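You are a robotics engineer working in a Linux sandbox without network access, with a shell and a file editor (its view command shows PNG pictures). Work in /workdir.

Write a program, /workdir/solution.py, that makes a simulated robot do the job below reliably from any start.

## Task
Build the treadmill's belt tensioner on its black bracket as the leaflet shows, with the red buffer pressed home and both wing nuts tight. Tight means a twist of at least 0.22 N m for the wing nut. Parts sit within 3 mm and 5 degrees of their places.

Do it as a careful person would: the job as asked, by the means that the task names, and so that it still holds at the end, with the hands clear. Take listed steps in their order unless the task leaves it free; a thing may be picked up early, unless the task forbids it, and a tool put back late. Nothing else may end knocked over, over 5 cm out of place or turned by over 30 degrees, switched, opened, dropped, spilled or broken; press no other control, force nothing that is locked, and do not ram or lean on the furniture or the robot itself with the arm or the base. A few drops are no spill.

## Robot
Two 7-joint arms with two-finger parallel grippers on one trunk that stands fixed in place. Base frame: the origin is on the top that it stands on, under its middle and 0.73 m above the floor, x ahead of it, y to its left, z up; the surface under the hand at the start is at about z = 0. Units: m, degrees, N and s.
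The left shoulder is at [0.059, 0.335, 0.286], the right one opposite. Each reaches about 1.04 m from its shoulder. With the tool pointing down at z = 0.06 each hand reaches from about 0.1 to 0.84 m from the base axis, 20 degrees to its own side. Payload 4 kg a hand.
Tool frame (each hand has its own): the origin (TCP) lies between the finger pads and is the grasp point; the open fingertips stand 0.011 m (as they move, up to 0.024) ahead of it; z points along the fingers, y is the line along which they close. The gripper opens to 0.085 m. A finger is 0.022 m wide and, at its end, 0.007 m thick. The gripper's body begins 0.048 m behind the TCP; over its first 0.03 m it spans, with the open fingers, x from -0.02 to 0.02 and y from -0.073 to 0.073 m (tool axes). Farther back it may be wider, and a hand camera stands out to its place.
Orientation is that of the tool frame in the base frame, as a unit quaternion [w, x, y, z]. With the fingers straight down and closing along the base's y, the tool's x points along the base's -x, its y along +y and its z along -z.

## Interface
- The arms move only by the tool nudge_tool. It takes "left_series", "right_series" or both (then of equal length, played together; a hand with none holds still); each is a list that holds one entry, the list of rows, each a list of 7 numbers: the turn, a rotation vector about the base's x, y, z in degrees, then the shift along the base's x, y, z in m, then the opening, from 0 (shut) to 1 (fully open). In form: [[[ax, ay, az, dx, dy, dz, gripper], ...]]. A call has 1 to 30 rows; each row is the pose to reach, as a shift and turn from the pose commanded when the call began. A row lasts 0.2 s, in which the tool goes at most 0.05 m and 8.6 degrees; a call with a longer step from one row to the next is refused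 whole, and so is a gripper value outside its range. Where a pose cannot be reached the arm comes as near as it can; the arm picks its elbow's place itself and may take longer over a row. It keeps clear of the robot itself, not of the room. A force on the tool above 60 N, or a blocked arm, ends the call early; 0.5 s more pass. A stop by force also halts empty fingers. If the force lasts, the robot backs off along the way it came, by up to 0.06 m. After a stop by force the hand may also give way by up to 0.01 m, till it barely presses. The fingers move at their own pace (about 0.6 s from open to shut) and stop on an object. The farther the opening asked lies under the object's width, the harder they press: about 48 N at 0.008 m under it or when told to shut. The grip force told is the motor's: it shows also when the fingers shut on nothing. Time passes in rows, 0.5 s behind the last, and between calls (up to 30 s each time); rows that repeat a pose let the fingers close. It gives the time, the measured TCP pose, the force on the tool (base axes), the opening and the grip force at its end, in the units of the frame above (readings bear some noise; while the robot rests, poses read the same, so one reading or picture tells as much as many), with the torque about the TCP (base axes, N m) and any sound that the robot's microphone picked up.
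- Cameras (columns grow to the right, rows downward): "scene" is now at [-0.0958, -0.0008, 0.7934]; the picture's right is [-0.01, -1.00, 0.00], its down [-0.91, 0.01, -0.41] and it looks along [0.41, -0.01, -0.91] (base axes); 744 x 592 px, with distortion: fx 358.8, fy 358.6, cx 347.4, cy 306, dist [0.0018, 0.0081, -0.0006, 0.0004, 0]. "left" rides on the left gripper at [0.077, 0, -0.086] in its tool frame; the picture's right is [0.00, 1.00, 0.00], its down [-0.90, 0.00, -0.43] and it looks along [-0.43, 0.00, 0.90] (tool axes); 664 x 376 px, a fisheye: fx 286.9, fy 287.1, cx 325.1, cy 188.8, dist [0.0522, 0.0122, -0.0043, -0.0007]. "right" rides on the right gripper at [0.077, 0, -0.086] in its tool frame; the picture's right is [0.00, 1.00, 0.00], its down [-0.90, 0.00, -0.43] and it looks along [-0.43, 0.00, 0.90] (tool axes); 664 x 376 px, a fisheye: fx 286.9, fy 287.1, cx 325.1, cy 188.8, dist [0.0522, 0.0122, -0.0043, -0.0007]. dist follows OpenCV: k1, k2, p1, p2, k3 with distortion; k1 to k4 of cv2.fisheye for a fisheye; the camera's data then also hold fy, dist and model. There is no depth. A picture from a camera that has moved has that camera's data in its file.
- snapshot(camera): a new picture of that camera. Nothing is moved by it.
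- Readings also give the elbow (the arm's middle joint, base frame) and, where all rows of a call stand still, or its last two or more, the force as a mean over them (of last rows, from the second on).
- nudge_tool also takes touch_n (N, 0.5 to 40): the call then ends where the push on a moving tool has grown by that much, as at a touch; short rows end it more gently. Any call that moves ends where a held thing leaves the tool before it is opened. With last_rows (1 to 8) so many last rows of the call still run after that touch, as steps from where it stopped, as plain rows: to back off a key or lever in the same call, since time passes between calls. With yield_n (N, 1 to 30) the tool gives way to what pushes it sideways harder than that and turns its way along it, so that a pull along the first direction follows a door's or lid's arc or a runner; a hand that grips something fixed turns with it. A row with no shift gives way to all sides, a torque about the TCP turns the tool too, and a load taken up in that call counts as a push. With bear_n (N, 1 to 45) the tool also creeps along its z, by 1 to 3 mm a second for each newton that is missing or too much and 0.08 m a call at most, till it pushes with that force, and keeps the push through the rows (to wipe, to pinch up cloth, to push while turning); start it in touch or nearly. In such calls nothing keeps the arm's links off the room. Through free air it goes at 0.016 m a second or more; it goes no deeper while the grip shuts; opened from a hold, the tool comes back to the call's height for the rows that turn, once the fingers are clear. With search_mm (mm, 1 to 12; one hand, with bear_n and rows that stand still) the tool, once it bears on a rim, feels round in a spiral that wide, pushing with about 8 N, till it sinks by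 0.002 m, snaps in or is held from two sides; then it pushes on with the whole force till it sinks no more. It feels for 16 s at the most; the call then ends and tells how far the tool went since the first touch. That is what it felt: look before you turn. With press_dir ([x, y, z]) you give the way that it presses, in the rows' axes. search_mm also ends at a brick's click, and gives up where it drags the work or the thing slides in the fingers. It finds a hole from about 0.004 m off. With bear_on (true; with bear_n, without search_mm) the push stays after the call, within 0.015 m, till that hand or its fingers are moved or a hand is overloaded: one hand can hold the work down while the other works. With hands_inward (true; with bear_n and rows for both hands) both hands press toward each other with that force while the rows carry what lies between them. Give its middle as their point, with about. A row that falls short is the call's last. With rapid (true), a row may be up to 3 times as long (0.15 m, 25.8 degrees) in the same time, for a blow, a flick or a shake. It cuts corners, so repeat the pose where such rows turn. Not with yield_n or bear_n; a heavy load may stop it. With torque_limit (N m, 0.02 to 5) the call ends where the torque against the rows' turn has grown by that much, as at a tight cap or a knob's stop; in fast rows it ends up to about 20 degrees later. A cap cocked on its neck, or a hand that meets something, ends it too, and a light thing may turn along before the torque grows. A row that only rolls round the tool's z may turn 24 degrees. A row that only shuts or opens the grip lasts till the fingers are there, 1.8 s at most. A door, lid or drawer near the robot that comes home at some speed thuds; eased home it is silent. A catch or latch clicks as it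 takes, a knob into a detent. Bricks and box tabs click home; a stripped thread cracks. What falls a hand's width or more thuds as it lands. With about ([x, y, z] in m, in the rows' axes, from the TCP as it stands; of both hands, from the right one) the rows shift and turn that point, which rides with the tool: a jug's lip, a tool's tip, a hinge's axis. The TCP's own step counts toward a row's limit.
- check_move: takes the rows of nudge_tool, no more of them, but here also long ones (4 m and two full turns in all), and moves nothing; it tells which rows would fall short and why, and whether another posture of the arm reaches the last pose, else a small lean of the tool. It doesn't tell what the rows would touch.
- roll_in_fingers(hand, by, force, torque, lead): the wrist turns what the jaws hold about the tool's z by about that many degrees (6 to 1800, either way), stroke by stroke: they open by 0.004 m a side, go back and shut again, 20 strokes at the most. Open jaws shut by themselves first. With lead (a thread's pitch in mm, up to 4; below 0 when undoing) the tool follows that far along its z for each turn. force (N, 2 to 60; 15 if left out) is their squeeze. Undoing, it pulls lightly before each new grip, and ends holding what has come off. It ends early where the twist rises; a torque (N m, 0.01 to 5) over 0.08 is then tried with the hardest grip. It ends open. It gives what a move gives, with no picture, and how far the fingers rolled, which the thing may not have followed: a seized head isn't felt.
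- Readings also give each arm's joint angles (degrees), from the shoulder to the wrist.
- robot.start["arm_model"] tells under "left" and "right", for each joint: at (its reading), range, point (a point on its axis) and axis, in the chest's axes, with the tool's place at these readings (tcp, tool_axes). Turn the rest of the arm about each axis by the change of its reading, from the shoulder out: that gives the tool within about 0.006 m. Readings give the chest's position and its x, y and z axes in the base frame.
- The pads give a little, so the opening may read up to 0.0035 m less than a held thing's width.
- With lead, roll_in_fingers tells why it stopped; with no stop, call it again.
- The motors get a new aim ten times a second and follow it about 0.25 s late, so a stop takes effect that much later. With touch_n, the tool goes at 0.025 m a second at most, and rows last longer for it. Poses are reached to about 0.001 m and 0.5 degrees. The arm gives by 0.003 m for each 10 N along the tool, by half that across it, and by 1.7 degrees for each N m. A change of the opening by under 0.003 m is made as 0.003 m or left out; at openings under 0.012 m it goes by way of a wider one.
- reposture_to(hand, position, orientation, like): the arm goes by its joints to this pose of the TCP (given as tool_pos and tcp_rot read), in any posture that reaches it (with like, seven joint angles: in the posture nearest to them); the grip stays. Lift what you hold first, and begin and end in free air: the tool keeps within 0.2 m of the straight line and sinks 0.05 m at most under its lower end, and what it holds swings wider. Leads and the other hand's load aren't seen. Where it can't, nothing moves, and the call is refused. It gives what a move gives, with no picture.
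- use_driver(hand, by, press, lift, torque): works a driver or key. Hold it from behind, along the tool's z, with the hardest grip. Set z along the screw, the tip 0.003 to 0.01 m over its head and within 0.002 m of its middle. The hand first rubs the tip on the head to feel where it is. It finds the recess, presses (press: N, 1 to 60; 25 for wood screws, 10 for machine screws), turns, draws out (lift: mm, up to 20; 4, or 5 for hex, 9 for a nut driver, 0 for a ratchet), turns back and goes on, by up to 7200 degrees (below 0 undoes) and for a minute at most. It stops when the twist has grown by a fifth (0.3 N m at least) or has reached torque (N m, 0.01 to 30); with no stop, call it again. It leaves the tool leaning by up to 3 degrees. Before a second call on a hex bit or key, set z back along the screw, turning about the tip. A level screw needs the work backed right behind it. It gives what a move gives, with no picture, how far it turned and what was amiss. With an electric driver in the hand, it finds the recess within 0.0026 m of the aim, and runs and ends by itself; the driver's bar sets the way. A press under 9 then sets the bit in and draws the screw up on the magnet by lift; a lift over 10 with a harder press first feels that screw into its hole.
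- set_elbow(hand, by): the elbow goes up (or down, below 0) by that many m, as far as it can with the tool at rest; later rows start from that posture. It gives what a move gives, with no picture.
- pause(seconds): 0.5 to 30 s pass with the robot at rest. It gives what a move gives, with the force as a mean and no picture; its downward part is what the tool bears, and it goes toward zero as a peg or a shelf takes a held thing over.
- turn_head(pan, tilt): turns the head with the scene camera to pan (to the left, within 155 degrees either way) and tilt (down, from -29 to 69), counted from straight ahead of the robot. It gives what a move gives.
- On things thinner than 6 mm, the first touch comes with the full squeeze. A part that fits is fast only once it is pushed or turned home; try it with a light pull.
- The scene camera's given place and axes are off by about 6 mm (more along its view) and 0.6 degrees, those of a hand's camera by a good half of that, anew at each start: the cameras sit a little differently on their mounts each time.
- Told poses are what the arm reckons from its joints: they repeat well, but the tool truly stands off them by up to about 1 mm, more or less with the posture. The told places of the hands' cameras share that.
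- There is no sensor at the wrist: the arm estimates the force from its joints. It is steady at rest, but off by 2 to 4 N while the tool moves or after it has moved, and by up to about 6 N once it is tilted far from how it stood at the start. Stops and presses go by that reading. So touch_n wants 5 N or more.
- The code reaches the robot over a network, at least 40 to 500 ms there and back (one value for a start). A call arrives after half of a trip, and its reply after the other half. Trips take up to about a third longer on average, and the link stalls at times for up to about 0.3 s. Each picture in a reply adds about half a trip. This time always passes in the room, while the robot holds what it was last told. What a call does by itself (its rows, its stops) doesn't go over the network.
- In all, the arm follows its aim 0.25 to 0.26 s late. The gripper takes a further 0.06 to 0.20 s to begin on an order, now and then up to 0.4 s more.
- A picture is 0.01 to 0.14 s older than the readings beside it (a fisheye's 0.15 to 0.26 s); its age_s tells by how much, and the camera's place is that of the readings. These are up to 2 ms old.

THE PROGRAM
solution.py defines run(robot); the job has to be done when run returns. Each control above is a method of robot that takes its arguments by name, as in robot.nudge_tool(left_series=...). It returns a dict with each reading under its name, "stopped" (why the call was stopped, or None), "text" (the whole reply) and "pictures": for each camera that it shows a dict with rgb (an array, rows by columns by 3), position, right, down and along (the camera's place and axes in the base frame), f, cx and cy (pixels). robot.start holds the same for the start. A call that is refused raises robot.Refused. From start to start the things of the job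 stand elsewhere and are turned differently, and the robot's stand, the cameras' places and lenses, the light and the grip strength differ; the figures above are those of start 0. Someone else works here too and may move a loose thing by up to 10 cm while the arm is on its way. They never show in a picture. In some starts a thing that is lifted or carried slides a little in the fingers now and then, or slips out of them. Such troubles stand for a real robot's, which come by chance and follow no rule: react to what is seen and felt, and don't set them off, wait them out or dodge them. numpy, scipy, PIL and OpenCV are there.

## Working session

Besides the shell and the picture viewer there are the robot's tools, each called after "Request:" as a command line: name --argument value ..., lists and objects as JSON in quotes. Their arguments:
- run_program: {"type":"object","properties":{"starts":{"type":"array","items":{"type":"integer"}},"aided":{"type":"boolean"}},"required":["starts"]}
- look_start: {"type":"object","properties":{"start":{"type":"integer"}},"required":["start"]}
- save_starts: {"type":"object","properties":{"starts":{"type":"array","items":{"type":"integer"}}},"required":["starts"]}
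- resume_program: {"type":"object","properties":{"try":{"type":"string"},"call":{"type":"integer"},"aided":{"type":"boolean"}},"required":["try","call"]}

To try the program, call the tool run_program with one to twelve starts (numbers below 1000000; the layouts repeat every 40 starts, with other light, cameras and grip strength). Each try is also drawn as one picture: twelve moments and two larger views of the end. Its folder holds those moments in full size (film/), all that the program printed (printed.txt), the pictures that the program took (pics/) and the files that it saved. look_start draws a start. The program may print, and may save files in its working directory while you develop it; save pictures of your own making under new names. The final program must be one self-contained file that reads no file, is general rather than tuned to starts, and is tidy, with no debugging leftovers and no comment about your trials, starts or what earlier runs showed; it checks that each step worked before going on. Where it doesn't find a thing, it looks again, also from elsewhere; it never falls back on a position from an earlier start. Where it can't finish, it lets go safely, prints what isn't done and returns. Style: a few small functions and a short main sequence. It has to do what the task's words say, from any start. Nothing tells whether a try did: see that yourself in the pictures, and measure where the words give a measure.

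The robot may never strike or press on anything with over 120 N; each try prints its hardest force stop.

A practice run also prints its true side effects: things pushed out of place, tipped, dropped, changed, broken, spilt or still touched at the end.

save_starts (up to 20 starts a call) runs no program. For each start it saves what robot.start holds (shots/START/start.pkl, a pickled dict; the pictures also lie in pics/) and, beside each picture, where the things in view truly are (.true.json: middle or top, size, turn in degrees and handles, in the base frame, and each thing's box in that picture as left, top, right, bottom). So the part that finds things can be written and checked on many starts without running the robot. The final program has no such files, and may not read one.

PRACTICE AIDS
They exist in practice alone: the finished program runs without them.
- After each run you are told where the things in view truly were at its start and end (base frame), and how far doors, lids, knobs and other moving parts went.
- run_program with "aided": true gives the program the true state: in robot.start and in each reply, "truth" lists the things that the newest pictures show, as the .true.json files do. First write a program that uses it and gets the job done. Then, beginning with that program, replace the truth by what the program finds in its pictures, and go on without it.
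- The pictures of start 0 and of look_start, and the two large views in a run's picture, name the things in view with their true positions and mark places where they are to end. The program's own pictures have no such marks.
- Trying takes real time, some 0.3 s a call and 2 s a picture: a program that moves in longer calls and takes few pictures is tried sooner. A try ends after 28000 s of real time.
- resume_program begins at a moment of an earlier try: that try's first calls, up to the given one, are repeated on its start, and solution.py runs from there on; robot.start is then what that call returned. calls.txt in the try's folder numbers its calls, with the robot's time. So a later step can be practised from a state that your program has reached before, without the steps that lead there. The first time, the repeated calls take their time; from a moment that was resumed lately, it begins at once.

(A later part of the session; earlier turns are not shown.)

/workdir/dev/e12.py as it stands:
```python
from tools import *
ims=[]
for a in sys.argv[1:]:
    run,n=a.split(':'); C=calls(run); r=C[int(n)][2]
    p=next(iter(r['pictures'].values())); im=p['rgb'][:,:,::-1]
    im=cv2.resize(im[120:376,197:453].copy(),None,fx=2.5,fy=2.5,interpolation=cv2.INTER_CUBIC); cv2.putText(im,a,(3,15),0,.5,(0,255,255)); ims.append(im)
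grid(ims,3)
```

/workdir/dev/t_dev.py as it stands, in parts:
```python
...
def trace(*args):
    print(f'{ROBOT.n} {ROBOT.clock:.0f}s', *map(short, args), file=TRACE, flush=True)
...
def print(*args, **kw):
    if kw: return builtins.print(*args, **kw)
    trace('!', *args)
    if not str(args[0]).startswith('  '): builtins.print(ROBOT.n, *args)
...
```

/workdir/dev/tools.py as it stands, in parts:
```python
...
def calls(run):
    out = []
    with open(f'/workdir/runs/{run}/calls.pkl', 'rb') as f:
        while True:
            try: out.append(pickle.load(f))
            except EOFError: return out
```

Request:
run_program --starts '[42,50,51,54,63,75]' --aided true

```text
start 42: the program ran to its end; ended at 872 s after 479 calls; force stops 0; side effects: none; picture: runs/017_start42/film.png
truly, at the start (base frame, m): pivot bush middle [0.122, 0.01, 0.011], turned -103.0 degrees; swing arm middle [0.302, 0.349, 0.046], turned -144.0 degrees; thick washer middle [0.38, 0.2, 0.019], turned -90.0 degrees; axle spacer middle [0.243, -0.11, 0.015], turned -101.0 degrees; ball bearing middle [0.22, -0.17, 0.022], turned -90.0 degrees; idler pulley middle [0.099, -0.138, 0.014], turned 43.0 degrees; ball bearing middle [0.385, -0.17, 0.022], turned -90.0 degrees; thick washer middle [0.38, -0.095, 0.019], turned -90.0 degrees; belt guide middle [0.133, -0.242, 0.009], turned 35.0 degrees; stop buffer middle [0.171, 0.284, 0.016], turned -107.0 degrees; wing nut middle [0.37, 0.095, 0.019], turned -90.0 degrees; wing nut middle [0.419, -0.023, 0.017], turned 178.0 degrees; peg tin middle [0.61, -0.16, 0.02], turned -90.0 degrees; peg middle [0.59, -0.25, 0.008], turned -6.0 degrees; tensioner leaflet middle [0.6, 0.25, 0.133], turned -90.0 degrees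; tensioner parts board middle [0.335, 0.05, 0.011], turned -90.0 degrees
truly, at the end (base frame, m): pivot bush middle [0.25, 0.105, 0.028], turned -129.0 degrees; swing arm middle [0.25, 0.057, 0.062], turned -90.0 degrees; thick washer middle [0.25, 0.105, 0.041], turned -114.0 degrees; axle spacer middle [0.243, -0.11, 0.015], turned -101.0 degrees; ball bearing middle [0.22, -0.17, 0.022], turned -90.0 degrees; idler pulley middle [0.099, -0.138, 0.014], turned 43.0 degrees; ball bearing middle [0.385, -0.17, 0.022], turned -90.0 degrees; thick washer middle [0.38, -0.095, 0.019], turned -90.0 degrees; belt guide middle [0.133, -0.242, 0.009], turned 35.0 degrees; stop buffer middle [0.25, 0.055, 0.029], turned -8.0 degrees; wing nut middle [0.37, 0.095, 0.019], turned -90.0 degrees; wing nut middle [0.417, -0.023, 0.017], turned 178.0 degrees; serviette middle [0.09, -0.723, 0.017], its own corners [[0.093, -0.654, 0.003], [0.021, -0.71, 0.001], [0.07, -0.859, 0.001], [0.17, -0.72, 0.001]], 34% lying open; teal t-shirt middle [0.532, -0.628, 0.022], its own corners (two of the hem, then the upper outer ends) [[0.574, -0.648, 0.001], [0.539, -0.614, 0.022], [0.616, -0.695, 0.003], [0.564, -0.554, 0.001]], the middle of its top edge [0.432, -0.706, 0.004], 24% lying open
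74 buffer: there is nowhere to put the buffer
211 nut: the nut is no longer where it was
244 nut: the nut is no longer where it was
277 nut: the nut is no longer where it was
310 nut: the nut is no longer where it was
341 nut: the nut is no longer where it was
374 nut: the nut is no longer where it was
409 nut: the nut is no longer where it was
444 nut: the nut is no longer where it was
477 nut: the nut is no longer where it was
479 Not done: nut, spacer, bearing, pulley, bearing, washer, nut, guide

start 50: the program ran to its end; ended at 811 s after 447 calls; force stops 0; side effects: none; picture: runs/017_start50/film.png
truly, at the start (base frame, m): pivot bush middle [0.108, 0.058, 0.011], turned -82.0 degrees; swing arm middle [0.227, 0.22, 0.05], turned -54.0 degrees; thick washer middle [0.33, 0.15, 0.019], turned -90.0 degrees; axle spacer middle [0.118, -0.02, 0.006], turned -161.0 degrees; ball bearing middle [0.17, -0.22, 0.022], turned -90.0 degrees; idler pulley middle [0.249, -0.187, 0.023], turned 113.0 degrees; ball bearing middle [0.335, -0.22, 0.022], turned -90.0 degrees; thick washer middle [0.33, -0.145, 0.019], turned -90.0 degrees; belt guide middle [0.023, -0.202, 0.031], turned -168.0 degrees; stop buffer middle [0.135, 0.252, 0.021], turned -45.0 degrees; wing nut middle [0.352, 0.093, 0.017], turned -164.0 degrees; wing nut middle [0.343, -0.095, 0.017], turned -36.0 degrees; tensioner leaflet middle [0.55, 0.2, 0.133], turned -90.0 degrees; peg tin middle [0.56, -0.21, 0.02], turned -90.0 degrees; tensioner parts board middle [0.285, 0.0, 0.011], turned -90.0 degrees; peg middle [0.54, -0.3, 0.008], turned -6.0 degrees
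truly, at the end (base frame, m): pivot bush middle [0.2, 0.055, 0.028], turned -138.0 degrees; swing arm middle [0.2, 0.007, 0.062], turned -90.0 degrees; thick washer middle [0.2, 0.054, 0.041], turned -113.0 degrees; axle spacer middle [0.118, -0.02, 0.006], turned -161.0 degrees; ball bearing middle [0.17, -0.22, 0.022], turned -90.0 degrees; idler pulley middle [0.249, -0.187, 0.023], turned 113.0 degrees; ball bearing middle [0.335, -0.22, 0.022], turned -90.0 degrees; thick washer middle [0.33, -0.145, 0.019], turned -90.0 degrees; belt guide middle [0.023, -0.202, 0.031], turned -168.0 degrees; stop buffer middle [0.2, 0.005, 0.029], turned 50.0 degrees; wing nut middle [0.354, 0.075, 0.019], turned 162.0 degrees; wing nut middle [0.341, -0.094, 0.017], turned -36.0 degrees; teal t-shirt middle [0.482, -0.678, 0.022], its own corners (two of the hem, then the upper outer ends) [[0.524, -0.698, 0.001], [0.489, -0.664, 0.022], [0.566, -0.745, 0.003], [0.514, -0.604, 0.001]], the middle of its top edge [0.382, -0.756, 0.004], 24% lying open; serviette middle [0.04, -0.773, 0.017], its own corners [[0.043, -0.704, 0.003], [-0.029, -0.76, 0.001], [0.02, -0.909, 0.001], [0.12, -0.77, 0.001]], 34% lying open
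105 arm: the right hand was stopped on its way
207 nut: the fingers did not get hold of the nut
212 nut: the nut is no longer where it was
247 nut: the nut is no longer where it was
280 nut: the nut is no longer where it was
313 nut: the nut is no longer where it was
346 nut: the nut is no longer where it was
379 nut: the nut is no longer where it was
412 nut: the nut is no longer where it was
445 nut: the nut is no longer where it was
447 Not done: nut, spacer, bearing, pulley, bearing, washer, nut, guide

start 51: the program ran to its end; ended at 354 s after 211 calls; force stops 0; side effects: none; picture: runs/017_start51/film.png
truly, at the start (base frame, m): pivot bush middle [0.165, 0.171, 0.015], turned -2.0 degrees; swing arm middle [0.3, 0.262, 0.054], turned -90.0 degrees; thick washer middle [0.38, 0.2, 0.019], turned -90.0 degrees; axle spacer middle [0.154, 0.106, 0.006], turned -2.0 degrees; ball bearing middle [0.22, -0.17, 0.022], turned -90.0 degrees; idler pulley middle [0.152, -0.052, 0.018], turned -180.0 degrees; ball bearing middle [0.385, -0.17, 0.022], turned -90.0 degrees; thick washer middle [0.38, -0.095, 0.019], turned -90.0 degrees; belt guide middle [0.317, -0.186, 0.04], turned 6.0 degrees; stop buffer middle [0.151, 0.279, 0.012], turned -12.0 degrees; wing nut middle [0.351, 0.269, 0.017], turned 53.0 degrees; wing nut middle [0.338, -0.008, 0.017], turned 176.0 degrees; tensioner parts board middle [0.335, 0.05, 0.011], turned -90.0 degrees; tensioner bracket middle [0.25, 0.05, 0.035], turned -90.0 degrees; tensioner leaflet middle [0.604, 0.241, 0.133], turned -91.0 degrees; peg tin middle [0.61, -0.16, 0.02], turned -90.0 degrees
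truly, at the end (base frame, m): pivot bush middle [0.25, 0.106, 0.028], turned 57.0 degrees; swing arm middle [0.25, 0.059, 0.062], turned -90.0 degrees; thick washer middle [0.25, 0.107, 0.041], turned -99.0 degrees; axle spacer middle [0.154, 0.106, 0.006], turned -2.0 degrees; ball bearing middle [0.22, -0.17, 0.022], turned -90.0 degrees; idler pulley middle [0.152, -0.052, 0.018], turned -179.0 degrees; ball bearing middle [0.385, -0.17, 0.022], turned -90.0 degrees; thick washer middle [0.38, -0.095, 0.019], turned -90.0 degrees; belt guide middle [0.317, -0.186, 0.04], turned 6.0 degrees; stop buffer middle [0.25, 0.056, 0.029], turned 67.0 degrees; wing nut middle [0.35, 0.267, 0.017], turned 53.0 degrees; wing nut middle [0.336, -0.007, 0.017], turned 176.0 degrees; serviette middle [0.09, -0.723, 0.017], its own corners [[0.093, -0.654, 0.003], [0.021, -0.71, 0.001], [0.07, -0.859, 0.001], [0.17, -0.72, 0.001]], 34% lying open; teal t-shirt middle [0.532, -0.628, 0.022], its own corners (two of the hem, then the upper outer ends) [[0.574, -0.648, 0.001], [0.539, -0.614, 0.022], [0.616, -0.695, 0.003], [0.564, -0.554, 0.001]], the middle of its top edge [0.432, -0.706, 0.004], 24% lying open
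169 nut: the nut cannot be taken as it lies
174 nut: the nut cannot be taken as it lies
179 nut: the nut cannot be taken as it lies
184 nut: the nut cannot be taken as it lies
189 nut: the nut cannot be taken as it lies
194 nut: the nut cannot be taken as it lies
199 nut: the nut cannot be taken as it lies
204 nut: the nut cannot be taken as it lies
209 nut: the nut cannot be taken as it lies
211 Not done: nut, spacer, bearing, pulley, bearing, washer, nut, guide

start 54: the program ran to its end; ended at 498 s after 293 calls; force stops 0; side effects: none; picture: runs/017_start54/film.png
truly, at the start (base frame, m): pivot bush middle [0.178, 0.223, 0.017], turned -159.0 degrees; swing arm middle [0.31, 0.155, 0.054], turned -170.0 degrees; thick washer middle [0.38, 0.05, 0.019], turned -90.0 degrees; axle spacer middle [0.163, -0.017, 0.008], turned 91.0 degrees; ball bearing middle [0.22, -0.32, 0.022], turned -90.0 degrees; idler pulley middle [0.292, -0.3, 0.023], turned 135.0 degrees; ball bearing middle [0.385, -0.32, 0.022], turned -90.0 degrees; thick washer middle [0.38, -0.245, 0.019], turned -90.0 degrees; belt guide middle [0.208, -0.451, 0.009], turned -121.0 degrees; stop buffer middle [0.155, 0.063, 0.012], turned 51.0 degrees; wing nut middle [0.325, -0.076, 0.017], turned 70.0 degrees; wing nut middle [0.447, -0.316, 0.017], turned -127.0 degrees; tensioner leaflet middle [0.6, 0.1, 0.133], turned -90.0 degrees; tensioner parts board middle [0.335, -0.1, 0.011], turned -90.0 degrees; tensioner bracket middle [0.25, -0.1, 0.035], turned -90.0 degrees; peg tin middle [0.61, -0.31, 0.02], turned -90.0 degrees
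truly, at the end (base frame, m): pivot bush middle [0.25, -0.045, 0.028], turned -45.0 degrees; swing arm middle [0.311, 0.155, 0.054], turned -170.0 degrees; thick washer middle [0.38, 0.05, 0.019], turned -90.0 degrees; axle spacer middle [0.163, -0.017, 0.008], turned 91.0 degrees; ball bearing middle [0.22, -0.32, 0.022], turned -90.0 degrees; idler pulley middle [0.292, -0.3, 0.023], turned 135.0 degrees; ball bearing middle [0.385, -0.32, 0.022], turned -90.0 degrees; thick washer middle [0.38, -0.245, 0.019], turned -90.0 degrees; belt guide middle [0.208, -0.451, 0.009], turned 90.0 degrees; stop buffer middle [0.402, -0.062, 0.019], turned 156.0 degrees; wing nut middle [0.325, -0.076, 0.017], turned 70.0 degrees; wing nut middle [0.447, -0.316, 0.017], turned -127.0 degrees; teal t-shirt middle [0.532, -0.778, 0.022], its own corners (two of the hem, then the upper outer ends) [[0.574, -0.798, 0.001], [0.539, -0.764, 0.022], [0.616, -0.845, 0.003], [0.564, -0.704, 0.001]], the middle of its top edge [0.432, -0.856, 0.004], 24% lying open; serviette middle [0.09, -0.873, 0.017], its own corners [[0.093, -0.804, 0.003], [0.021, -0.86, 0.001], [0.07, -1.009, 0.001], [0.17, -0.87, 0.001]], 34% lying open
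111 buffer: the buffer does not go home
116 buffer: the buffer is no longer where it was
201 buffer: the fingers did not get hold of the buffer
250 buffer: the buffer is no longer where it was
291 buffer: the fingers did not get hold of the buffer
293 Not done: buffer, arm, washer, nut, spacer, bearing, pulley, bearing, washer, nut, guide

start 63: the program ran to its end; ended at 694 s after 382 calls; force stops 0; side effects: none; picture: runs/017_start63/film.png
truly, at the start (base frame, m): pivot bush middle [0.235, 0.49, 0.02], turned 92.0 degrees; swing arm middle [0.125, 0.474, 0.042], turned 26.0 degrees; thick washer middle [0.38, 0.4, 0.019], turned -90.0 degrees; axle spacer middle [0.17, 0.266, 0.01], turned -2.0 degrees; ball bearing middle [0.22, 0.03, 0.022], turned -90.0 degrees; idler pulley middle [0.1, 0.197, 0.014], turned -105.0 degrees; ball bearing middle [0.385, 0.03, 0.022], turned -90.0 degrees; thick washer middle [0.38, 0.105, 0.019], turned -90.0 degrees; belt guide middle [0.103, 0.035, 0.031], turned 9.0 degrees; stop buffer middle [0.291, 0.466, 0.021], turned 23.0 degrees; wing nut middle [0.344, 0.473, 0.017], turned 133.0 degrees; wing nut middle [0.459, 0.207, 0.017], turned -109.0 degrees; tensioner leaflet middle [0.6, 0.45, 0.133], turned -90.0 degrees; tensioner parts board middle [0.335, 0.25, 0.011], turned -90.0 degrees; tensioner bracket middle [0.25, 0.25, 0.035], turned -90.0 degrees; peg tin middle [0.61, 0.04, 0.02], turned -90.0 degrees
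truly, at the end (base frame, m): pivot bush middle [0.25, 0.306, 0.028], turned 72.0 degrees; swing arm middle [0.25, 0.258, 0.062], turned -90.0 degrees; thick washer middle [0.25, 0.307, 0.041], turned -121.0 degrees; axle spacer middle [0.17, 0.266, 0.01], turned -1.0 degrees; ball bearing middle [0.22, 0.03, 0.022], turned -90.0 degrees; idler pulley middle [0.1, 0.197, 0.014], turned -105.0 degrees; ball bearing middle [0.385, 0.03, 0.022], turned -90.0 degrees; thick washer middle [0.38, 0.105, 0.019], turned -90.0 degrees; belt guide middle [0.103, 0.035, 0.031], turned 9.0 degrees; stop buffer middle [0.25, 0.256, 0.029], turned -54.0 degrees; wing nut middle [0.342, 0.475, 0.017], turned 133.0 degrees; wing nut middle [0.458, 0.205, 0.017], turned -109.0 degrees; serviette middle [0.09, -0.523, 0.017], its own corners [[0.093, -0.454, 0.003], [0.021, -0.51, 0.001], [0.07, -0.659, 0.001], [0.17, -0.52, 0.001]], 34% lying open
44 bush: the left hand was stopped on its way
82 bush: the bush is no longer where it was
157 buffer: the left hand was stopped on its way
237 arm: the left hand was stopped on its way
340 nut: the nut cannot be taken as it lies
345 nut: the nut cannot be taken as it lies
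350 nut: the nut cannot be taken as it lies
355 nut: the nut cannot be taken as it lies
360 nut: the nut cannot be taken as it lies
365 nut: the nut cannot be taken as it lies
370 nut: the nut cannot be taken as it lies
375 nut: the nut cannot be taken as it lies
380 nut: the nut cannot be taken as it lies
382 Not done: nut, spacer, bearing, pulley, bearing, washer, nut, guide

start 75: the program ran to its end; ended at 1054 s after 670 calls; force stops 0; side effects: none; picture: runs/017_start75/film.png
truly, at the start (base frame, m): pivot bush middle [0.194, 0.222, 0.02], turned -177.0 degrees; swing arm middle [0.3, 0.357, 0.046], turned 176.0 degrees; thick washer middle [0.38, 0.2, 0.019], turned -90.0 degrees; axle spacer middle [0.22, -0.105, 0.023], turned -90.0 degrees; ball bearing middle [0.22, -0.17, 0.022], turned -90.0 degrees; idler pulley middle [0.119, -0.061, 0.014], turned -82.0 degrees; ball bearing middle [0.385, -0.17, 0.022], turned -90.0 degrees; thick washer middle [0.38, -0.095, 0.019], turned -90.0 degrees; belt guide middle [0.336, -0.187, 0.04], turned -169.0 degrees; stop buffer middle [0.158, 0.147, 0.012], turned 88.0 degrees; wing nut middle [0.462, 0.065, 0.017], turned 4.0 degrees; wing nut middle [0.353, -0.264, 0.017], turned 167.0 degrees; tensioner leaflet middle [0.6, 0.25, 0.133], turned -90.0 degrees; peg tin middle [0.61, -0.16, 0.02], turned -90.0 degrees; tensioner parts board middle [0.335, 0.05, 0.011], turned -90.0 degrees; peg middle [0.59, -0.25, 0.008], turned -6.0 degrees
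truly, at the end (base frame, m): pivot bush middle [0.251, 0.105, 0.028], turned 157.0 degrees; swing arm middle [0.25, 0.057, 0.062], turned -90.0 degrees; thick washer middle [0.38, 0.2, 0.019], turned -90.0 degrees; axle spacer middle [0.22, -0.105, 0.023], turned -90.0 degrees; ball bearing middle [0.22, -0.17, 0.022], turned -90.0 degrees; idler pulley middle [0.119, -0.061, 0.014], turned -82.0 degrees; ball bearing middle [0.385, -0.17, 0.022], turned -90.0 degrees; thick washer middle [0.38, -0.095, 0.019], turned -90.0 degrees; belt guide middle [0.336, -0.187, 0.04], turned -170.0 degrees; stop buffer middle [0.286, 0.073, 0.027], turned -160.0 degrees; wing nut middle [0.46, 0.064, 0.017], turned 4.0 degrees; wing nut middle [0.351, -0.264, 0.017], turned 167.0 degrees; serviette middle [0.09, -0.723, 0.017], its own corners [[0.093, -0.654, 0.003], [0.021, -0.71, 0.001], [0.07, -0.859, 0.001], [0.17, -0.72, 0.001]], 34% lying open; teal t-shirt middle [0.532, -0.628, 0.022], its own corners (two of the hem, then the upper outer ends) [[0.574, -0.648, 0.001], [0.539, -0.614, 0.022], [0.616, -0.695, 0.003], [0.564, -0.554, 0.001]], the middle of its top edge [0.432, -0.706, 0.004], 24% lying open
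593 arm: the arm does not go home
605 arm: the fingers did not get hold of the arm
617 arm: the fingers did not get hold of the arm
629 arm: the fingers did not get hold of the arm
668 arm: the arm does not go home
670 Not done: arm, washer, nut, spacer, bearing, pulley, bearing, washer, nut, guide
```

```bash
cd /workdir && cat > dev/tr.sh <<'EOF'
#!/bin/bash
# tr.sh RUN FROM TO [pattern to drop]
awk -v a=$2 -v b=$3 '$1>=a && $1<=b' /workdir/runs/$1/trace.txt | grep -v "check:" | grep -vE "${4:-XXXX}" | cut -c1-${W:-170}
EOF
chmod +x dev/tr.sh; dev/tr.sh 017_start42 55 80; echo; dev/tr.sh 017_start42 203 245 survey; echo; dev/tr.sh 017_start50 95 106;  dev/tr.sh 017_start50 175 247 survey; echo; grep -c check: runs/017_start51/trace.txt; dev/tr.sh 017_start51 163 175
```

```text
55 114s press 9 0.58 1.2,-0.4,0.2 12.90 None
57 117s FITTED bush
64 132s inspect right buffer <177.6,283.9,7.3 0.4,-34.8,1.4> <176.5,284.2,7.3 0.4,-35.0,1.4> 0.85
66 140s plan right 48.77 16 lean 16.73 then 30.00 <380.3,35.0,9.0 -0.0,0.0,121.4>
67 140s before grip 1.0,-0.8,-0.0 0.75
69 143s down -0.0,0.2,-0.8 -0.6,-0.2,-0.1
70 145s grip 12.00 -0.2,-1.0,1.7 True -0.1,0.2,-0.1
74 152s held buffer <-0.7,0.3,0.5 0.1,0.1,-0.0> 0.43 <-4.3,1.6,-1.7 -15.0,-26.0,0.0> 0.63
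74 152s ! buffer: there is nowhere to put the buffer

204 368s FITTED washer
211 381s inspect right nut <209.0,36.3,25.4 127.0,-127.5,-0.0> <207.2,31.8,9.0 0.0,-0.0,-111.0> 0.49
211 381s ! nut: the nut is no longer where it was
244 439s inspect right nut <203.7,37.5,-3.1 -0.0,0.0,-90.1> <211.4,33.8,29.0 -127.3,127.3,-0.0> 0.47
244 439s ! nut: the nut is no longer where it was

96 187s inspect right arm <199.0,255.8,10.5 -2.9,-1.9,-53.8> <197.7,256.1,10.8 -3.5,-1.7,-53.8> 0.86
98 192s plan right 35.82 36 lean 7.34 then 10.00 <199.4,55.4,24.6 0.0,-0.0,-90.0>
99 192s before grip 0.0,0.0,-0.0 0.72
101 198s down -0.3,0.2,-0.6 -0.8,1.2,-0.5
102 199s grip 35.80 -0.4,1.3,-0.5 True -0.2,0.3,-0.3
105 203s !    STOP 105 nudge_tool stopped in row 7 (right hand): the held thing left the tool; the commanded pose is now the measured one
105 203s ! arm: the right hand was stopped on its way
176 328s down 0.6,0.0,-0.6 -2.2,1.3,2.6
177 330s grip 25.00 -2.3,1.5,2.8 True 0.6,-0.1,-0.7
184 336s held washer <-0.2,0.1,-0.2 -0.0,-0.8,-0.0> 0.80 <-2.3,-0.0,-2.9 -0.1,0.9,0.0> 0.80
184 336s base <0.4,0.6,0.1 -0.0,0.0,0.3> 0.67
186 341s peck 0.0,0.0 0.4,-0.3,-0.1 -0.5,2.3,4.8 25.00
191 349s press 9 -0.16 -2.2,2.1,1.2 12.50 None
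193 351s FITTED washer
198 357s inspect left nut <352.1,83.5,17.0 33.3,-117.5,-132.2> <353.0,82.8,17.6 36.4,-125.3,-122.1> 0.75
200 363s plan left 119.61 39 lean 23.79 then 43.00 <311.2,80.9,12.6 11.6,-39.9,-173.2>
201 363s before grip 0.0,-0.4,-0.0 0.70
203 366s down -0.1,0.4,-1.9 -1.6,2.0,1.7
204 368s grip 38.40 -3.2,2.3,9.8 True -0.7,0.0,0.6
205 369s !    STOP 205 nudge_tool stopped in row 3 (left hand): the held thing left the tool; the commanded pose is now the measured one
207 372s ! nut: the fingers did not get hold of the nut
212 378s inspect left nut <353.0,82.4,17.6 36.6,-125.1,-122.0> <355.0,71.2,8.0 15.9,-119.1,-119.1> 0.34
212 378s ! nut: the nut is no longer where it was
247 442s inspect right nut <166.5,6.5,16.9 83.2,-10.9,17.0> <158.0,-12.8,20.0 126.2,128.3,0.0> 0.49
247 442s ! nut: the nut is no longer where it was

0
164 283s FITTED washer
169 289s inspect right nut <336.4,-17.4,17.0 5.1,124.9,124.9> <333.8,-16.5,17.5 -11.3,120.7,112.6> 0.80
169 289s ! nut: the nut cannot be taken as it lies
174 296s inspect right nut <333.8,-16.5,17.5 -11.3,120.7,112.6> <334.2,-16.3,17.6 -12.8,121.2,113.2> 0.77
174 296s ! nut: the nut cannot be taken as it lies
```

```bash
cd /workdir && dev/tr.sh 017_start54 75 117; echo; dev/tr.sh 017_start63 36 83; dev/tr.sh 017_start63 148 158;  dev/tr.sh 017_start63 228 238; echo; dev/tr.sh 017_start75 60 125 peck; grep -c peck runs/017_start*/trace.txt
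```

```text
76 143s press 9 -0.97 0.2,0.2,0.7 12.40 None
78 146s FITTED bush
83 151s inspect right buffer <154.9,63.4,-3.3 -0.0,-0.0,-167.4> <153.3,62.0,-0.0 0.0,-0.0,78.2> 0.85
85 156s plan right 5.49 16 lean 0.00 then 0.01 <248.8,-94.4,16.8 -0.0,-0.0,44.9>
86 156s before grip 0.2,1.0,-0.0 0.76
88 158s down -0.1,-0.3,-0.6 1.3,-1.1,0.9
89 160s grip 11.20 1.4,-1.1,1.1 True -0.1,-0.2,-0.2
96 166s held buffer <-0.3,0.1,-0.1 -0.0,0.1,-0.0> 0.39 <-4.4,0.7,-7.3 -0.1,-1.0,-0.0> 0.54
96 166s base <0.7,0.1,-0.5 -0.0,-0.0,0.1> 0.69
98 170s peck 0.0,0.0 -0.4,-0.3,15.7 0.4,-0.6,0.5 14.80
99 173s push 2.1,2.0,13.7 0.5,-1.2,1.5 14.80
100 175s push 2.3,1.9,13.7 0.6,-1.2,2.7 14.80
105 185s press 9 2.36 -0.6,-1.0,2.7 0.00 None
106 187s press 25 1.96 0.5,-1.1,3.8 0.00 None
107 190s press 40 2.16 -0.5,-0.1,5.5 0.00 None
109 195s press 52 2.16 -0.5,-1.1,10.6 0.00 None
111 197s ! buffer: the buffer does not go home
116 202s inspect right buffer <248.9,-95.1,18.4 0.0,-0.0,-90.0> <262.9,-99.0,12.8 -70.0,-68.8,-70.0> 0.39
116 202s ! buffer: the buffer is no longer where it was

37 86s plan left 23.96 18 lean 10.00 then 10.00 <249.6,305.1,17.0 0.0,-0.0,14.9>
38 86s before grip 0.2,-0.2,0.0 0.81
40 89s down -0.5,-0.3,-0.8 -1.0,-0.4,1.1
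41 91s grip 17.90 0.1,0.6,2.8 True -0.3,-0.2,0.1
44 94s !    STOP 44 nudge_tool stopped in row 4 (left hand): the held thing left the tool; the commanded pose is now the measured one
44 94s ! bush: the left hand was stopped on its way
72 131s survey <249.6,305.1,17.0 0.0,0.0,-90.1> arm [124. 474.  42.] guide [103.  36.  31.] pulley [ 99. 198.  14.] buffer [290. 467.  20.] bearing [220.  30.  21.] beari
79 161s inspect left bush <236.5,491.8,9.0 -0.0,-0.0,-96.1> <236.5,491.2,9.0 0.0,-0.0,94.3> 0.80
81 165s plan left 23.75 18 lean 10.00 then 10.00 <249.6,305.1,17.0 0.0,-0.0,44.9>
82 165s before grip 0.0,0.0,-0.0 0.00
82 165s ! bush: the bush is no longer where it was
148 282s inspect left buffer <290.1,465.9,9.0 0.0,-0.0,130.2> <290.4,465.9,9.0 0.0,-0.0,148.2> 0.90
150 287s plan left 18.38 16 lean 10.00 then 10.00 <249.5,254.9,16.4 0.0,-0.0,75.0>
151 287s before grip 0.0,-0.1,-0.0 0.85
153 290s down -0.6,-0.0,-0.5 -1.0,0.6,0.0
154 291s grip 12.50 -0.5,1.1,0.7 True -0.2,0.4,0.3
157 295s !    STOP 157 nudge_tool stopped in row 7 (left hand): the held thing left the tool; the commanded pose is now the measured one
157 295s ! buffer: the left hand was stopped on its way
228 427s inspect left arm <83.8,454.5,1.5 0.1,-3.8,25.5> <83.8,453.2,2.0 -1.3,-4.3,25.5> 0.78
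230 433s plan left 41.06 36 lean 16.30 then 20.00 <383.2,282.2,9.0 0.0,0.0,-94.5>
231 433s before grip 0.5,-0.1,-0.0 0.78
233 439s down -0.5,-0.1,-0.7 -0.7,0.3,-0.9
234 440s grip 36.00 -1.6,2.4,-1.0 True -0.7,0.5,-0.2
237 445s !    STOP 237 nudge_tool stopped in row 10 (left hand): the held thing left the tool; the commanded pose is now the measured one
237 445s ! arm: the left hand was stopped on its way

64 129s inspect right buffer <158.4,147.5,-0.0 0.0,-0.0,11.5> <157.6,147.8,-0.0 0.0,-0.0,62.1> 0.79
66 133s plan right 5.51 16 lean 0.00 then 0.01 <250.6,56.5,16.9 0.0,-0.0,29.9>
67 133s before grip 0.3,0.2,-0.0 0.69
69 137s down 0.0,0.3,-0.8 -1.1,0.8,1.2
70 139s grip 12.80 -0.9,0.7,1.4 True 0.0,0.5,-0.3
77 145s held buffer <-1.1,-0.7,-0.0 0.0,0.1,0.0> 0.38 <-4.5,-2.1,-5.9 0.6,-2.0,-0.0> 0.50
77 145s base <-0.2,0.5,-0.1 -0.0,0.0,-0.2> 0.68
80 153s push 0.4,0.9,15.4 -0.6,0.3,2.1 15.60
81 155s push 0.3,0.6,15.4 -0.3,0.5,2.6 15.60
86 166s press 9 2.85 -1.4,0.5,2.6 0.00 None
87 168s press 25 2.95 -1.2,1.4,2.4 0.00 None
88 172s press 40 1.25 -0.4,0.8,1.2 0.00 None
90 177s press 52 -0.15 -0.7,0.7,1.1 0.00 None
92 180s FITTED buffer
99 192s inspect left arm <348.3,354.8,9.0 -0.0,-0.0,176.2> <348.2,355.0,9.0 -0.0,-0.0,176.1> 0.81
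101 197s plan left 26.65 36 lean 0.00 then 0.01 <251.2,106.6,24.8 0.0,-0.0,-90.3>
102 197s before grip 0.0,-0.3,-0.0 0.78
104 203s down -0.4,-0.2,-1.2 0.0,-1.5,1.3
105 205s grip 36.00 -0.4,-1.7,1.2 True -0.4,-0.3,-0.9
112 213s held arm <0.8,-0.2,-1.0 -0.0,-0.3,0.1> 0.74 <2.1,-0.1,-2.9 0.0,-1.1,0.1> 0.78
112 213s base <-1.0,-0.7,-0.2 0.0,-0.0,0.4> 0.59
runs/017_start42/trace.txt:8
runs/017_start50/trace.txt:4
runs/017_start51/trace.txt:13
runs/017_start54/trace.txt:2
runs/017_start63/trace.txt:5
runs/017_start75/trace.txt:175
```

```bash
cd /workdir && cat > dev/e16.py <<'EOF'
from tools import *
for run in sys.argv[1:]:
    print(run,[n for n,c in enumerate(calls(run)) if c[0]=='snapshot'][8:40])
EOF
dev/py e16.py 017_start54 017_start75 017_start42; dev/py e12.py 017_start54:96 017_start54:114 017_start75:77 017_start75:100 017_start42:74 017_start75:112 2>&1 | tail -1
```

```text
017_start54 [35, 37, 40, 47, 54, 56, 59, 66, 69, 81, 83, 86, 93, 96, 114, 116, 119, 122, 125, 128, 133, 136, 139, 142, 147, 149, 152, 159, 166, 168, 171, 178]
017_start75 [35, 37, 40, 47, 50, 62, 64, 67, 74, 77, 97, 99, 102, 109, 112, 154, 161, 163, 166, 173, 176, 218, 221, 263, 270, 272, 275, 282, 285, 327, 330, 372]
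017_start42 [33, 35, 38, 45, 48, 62, 64, 67, 74, 80, 83, 86, 89, 94, 97, 100, 103, 108, 110, 113, 120, 123, 139, 141, 144, 151, 154, 180, 182, 185, 192, 195]
StopIteration
```

```bash
cd /workdir && dev/py e12.py 017_start54:96 017_start54:114 017_start75:77 017_start75:109 017_start42:74 017_start75:112 2>&1 | tail -1
```

```text
(no output)
```

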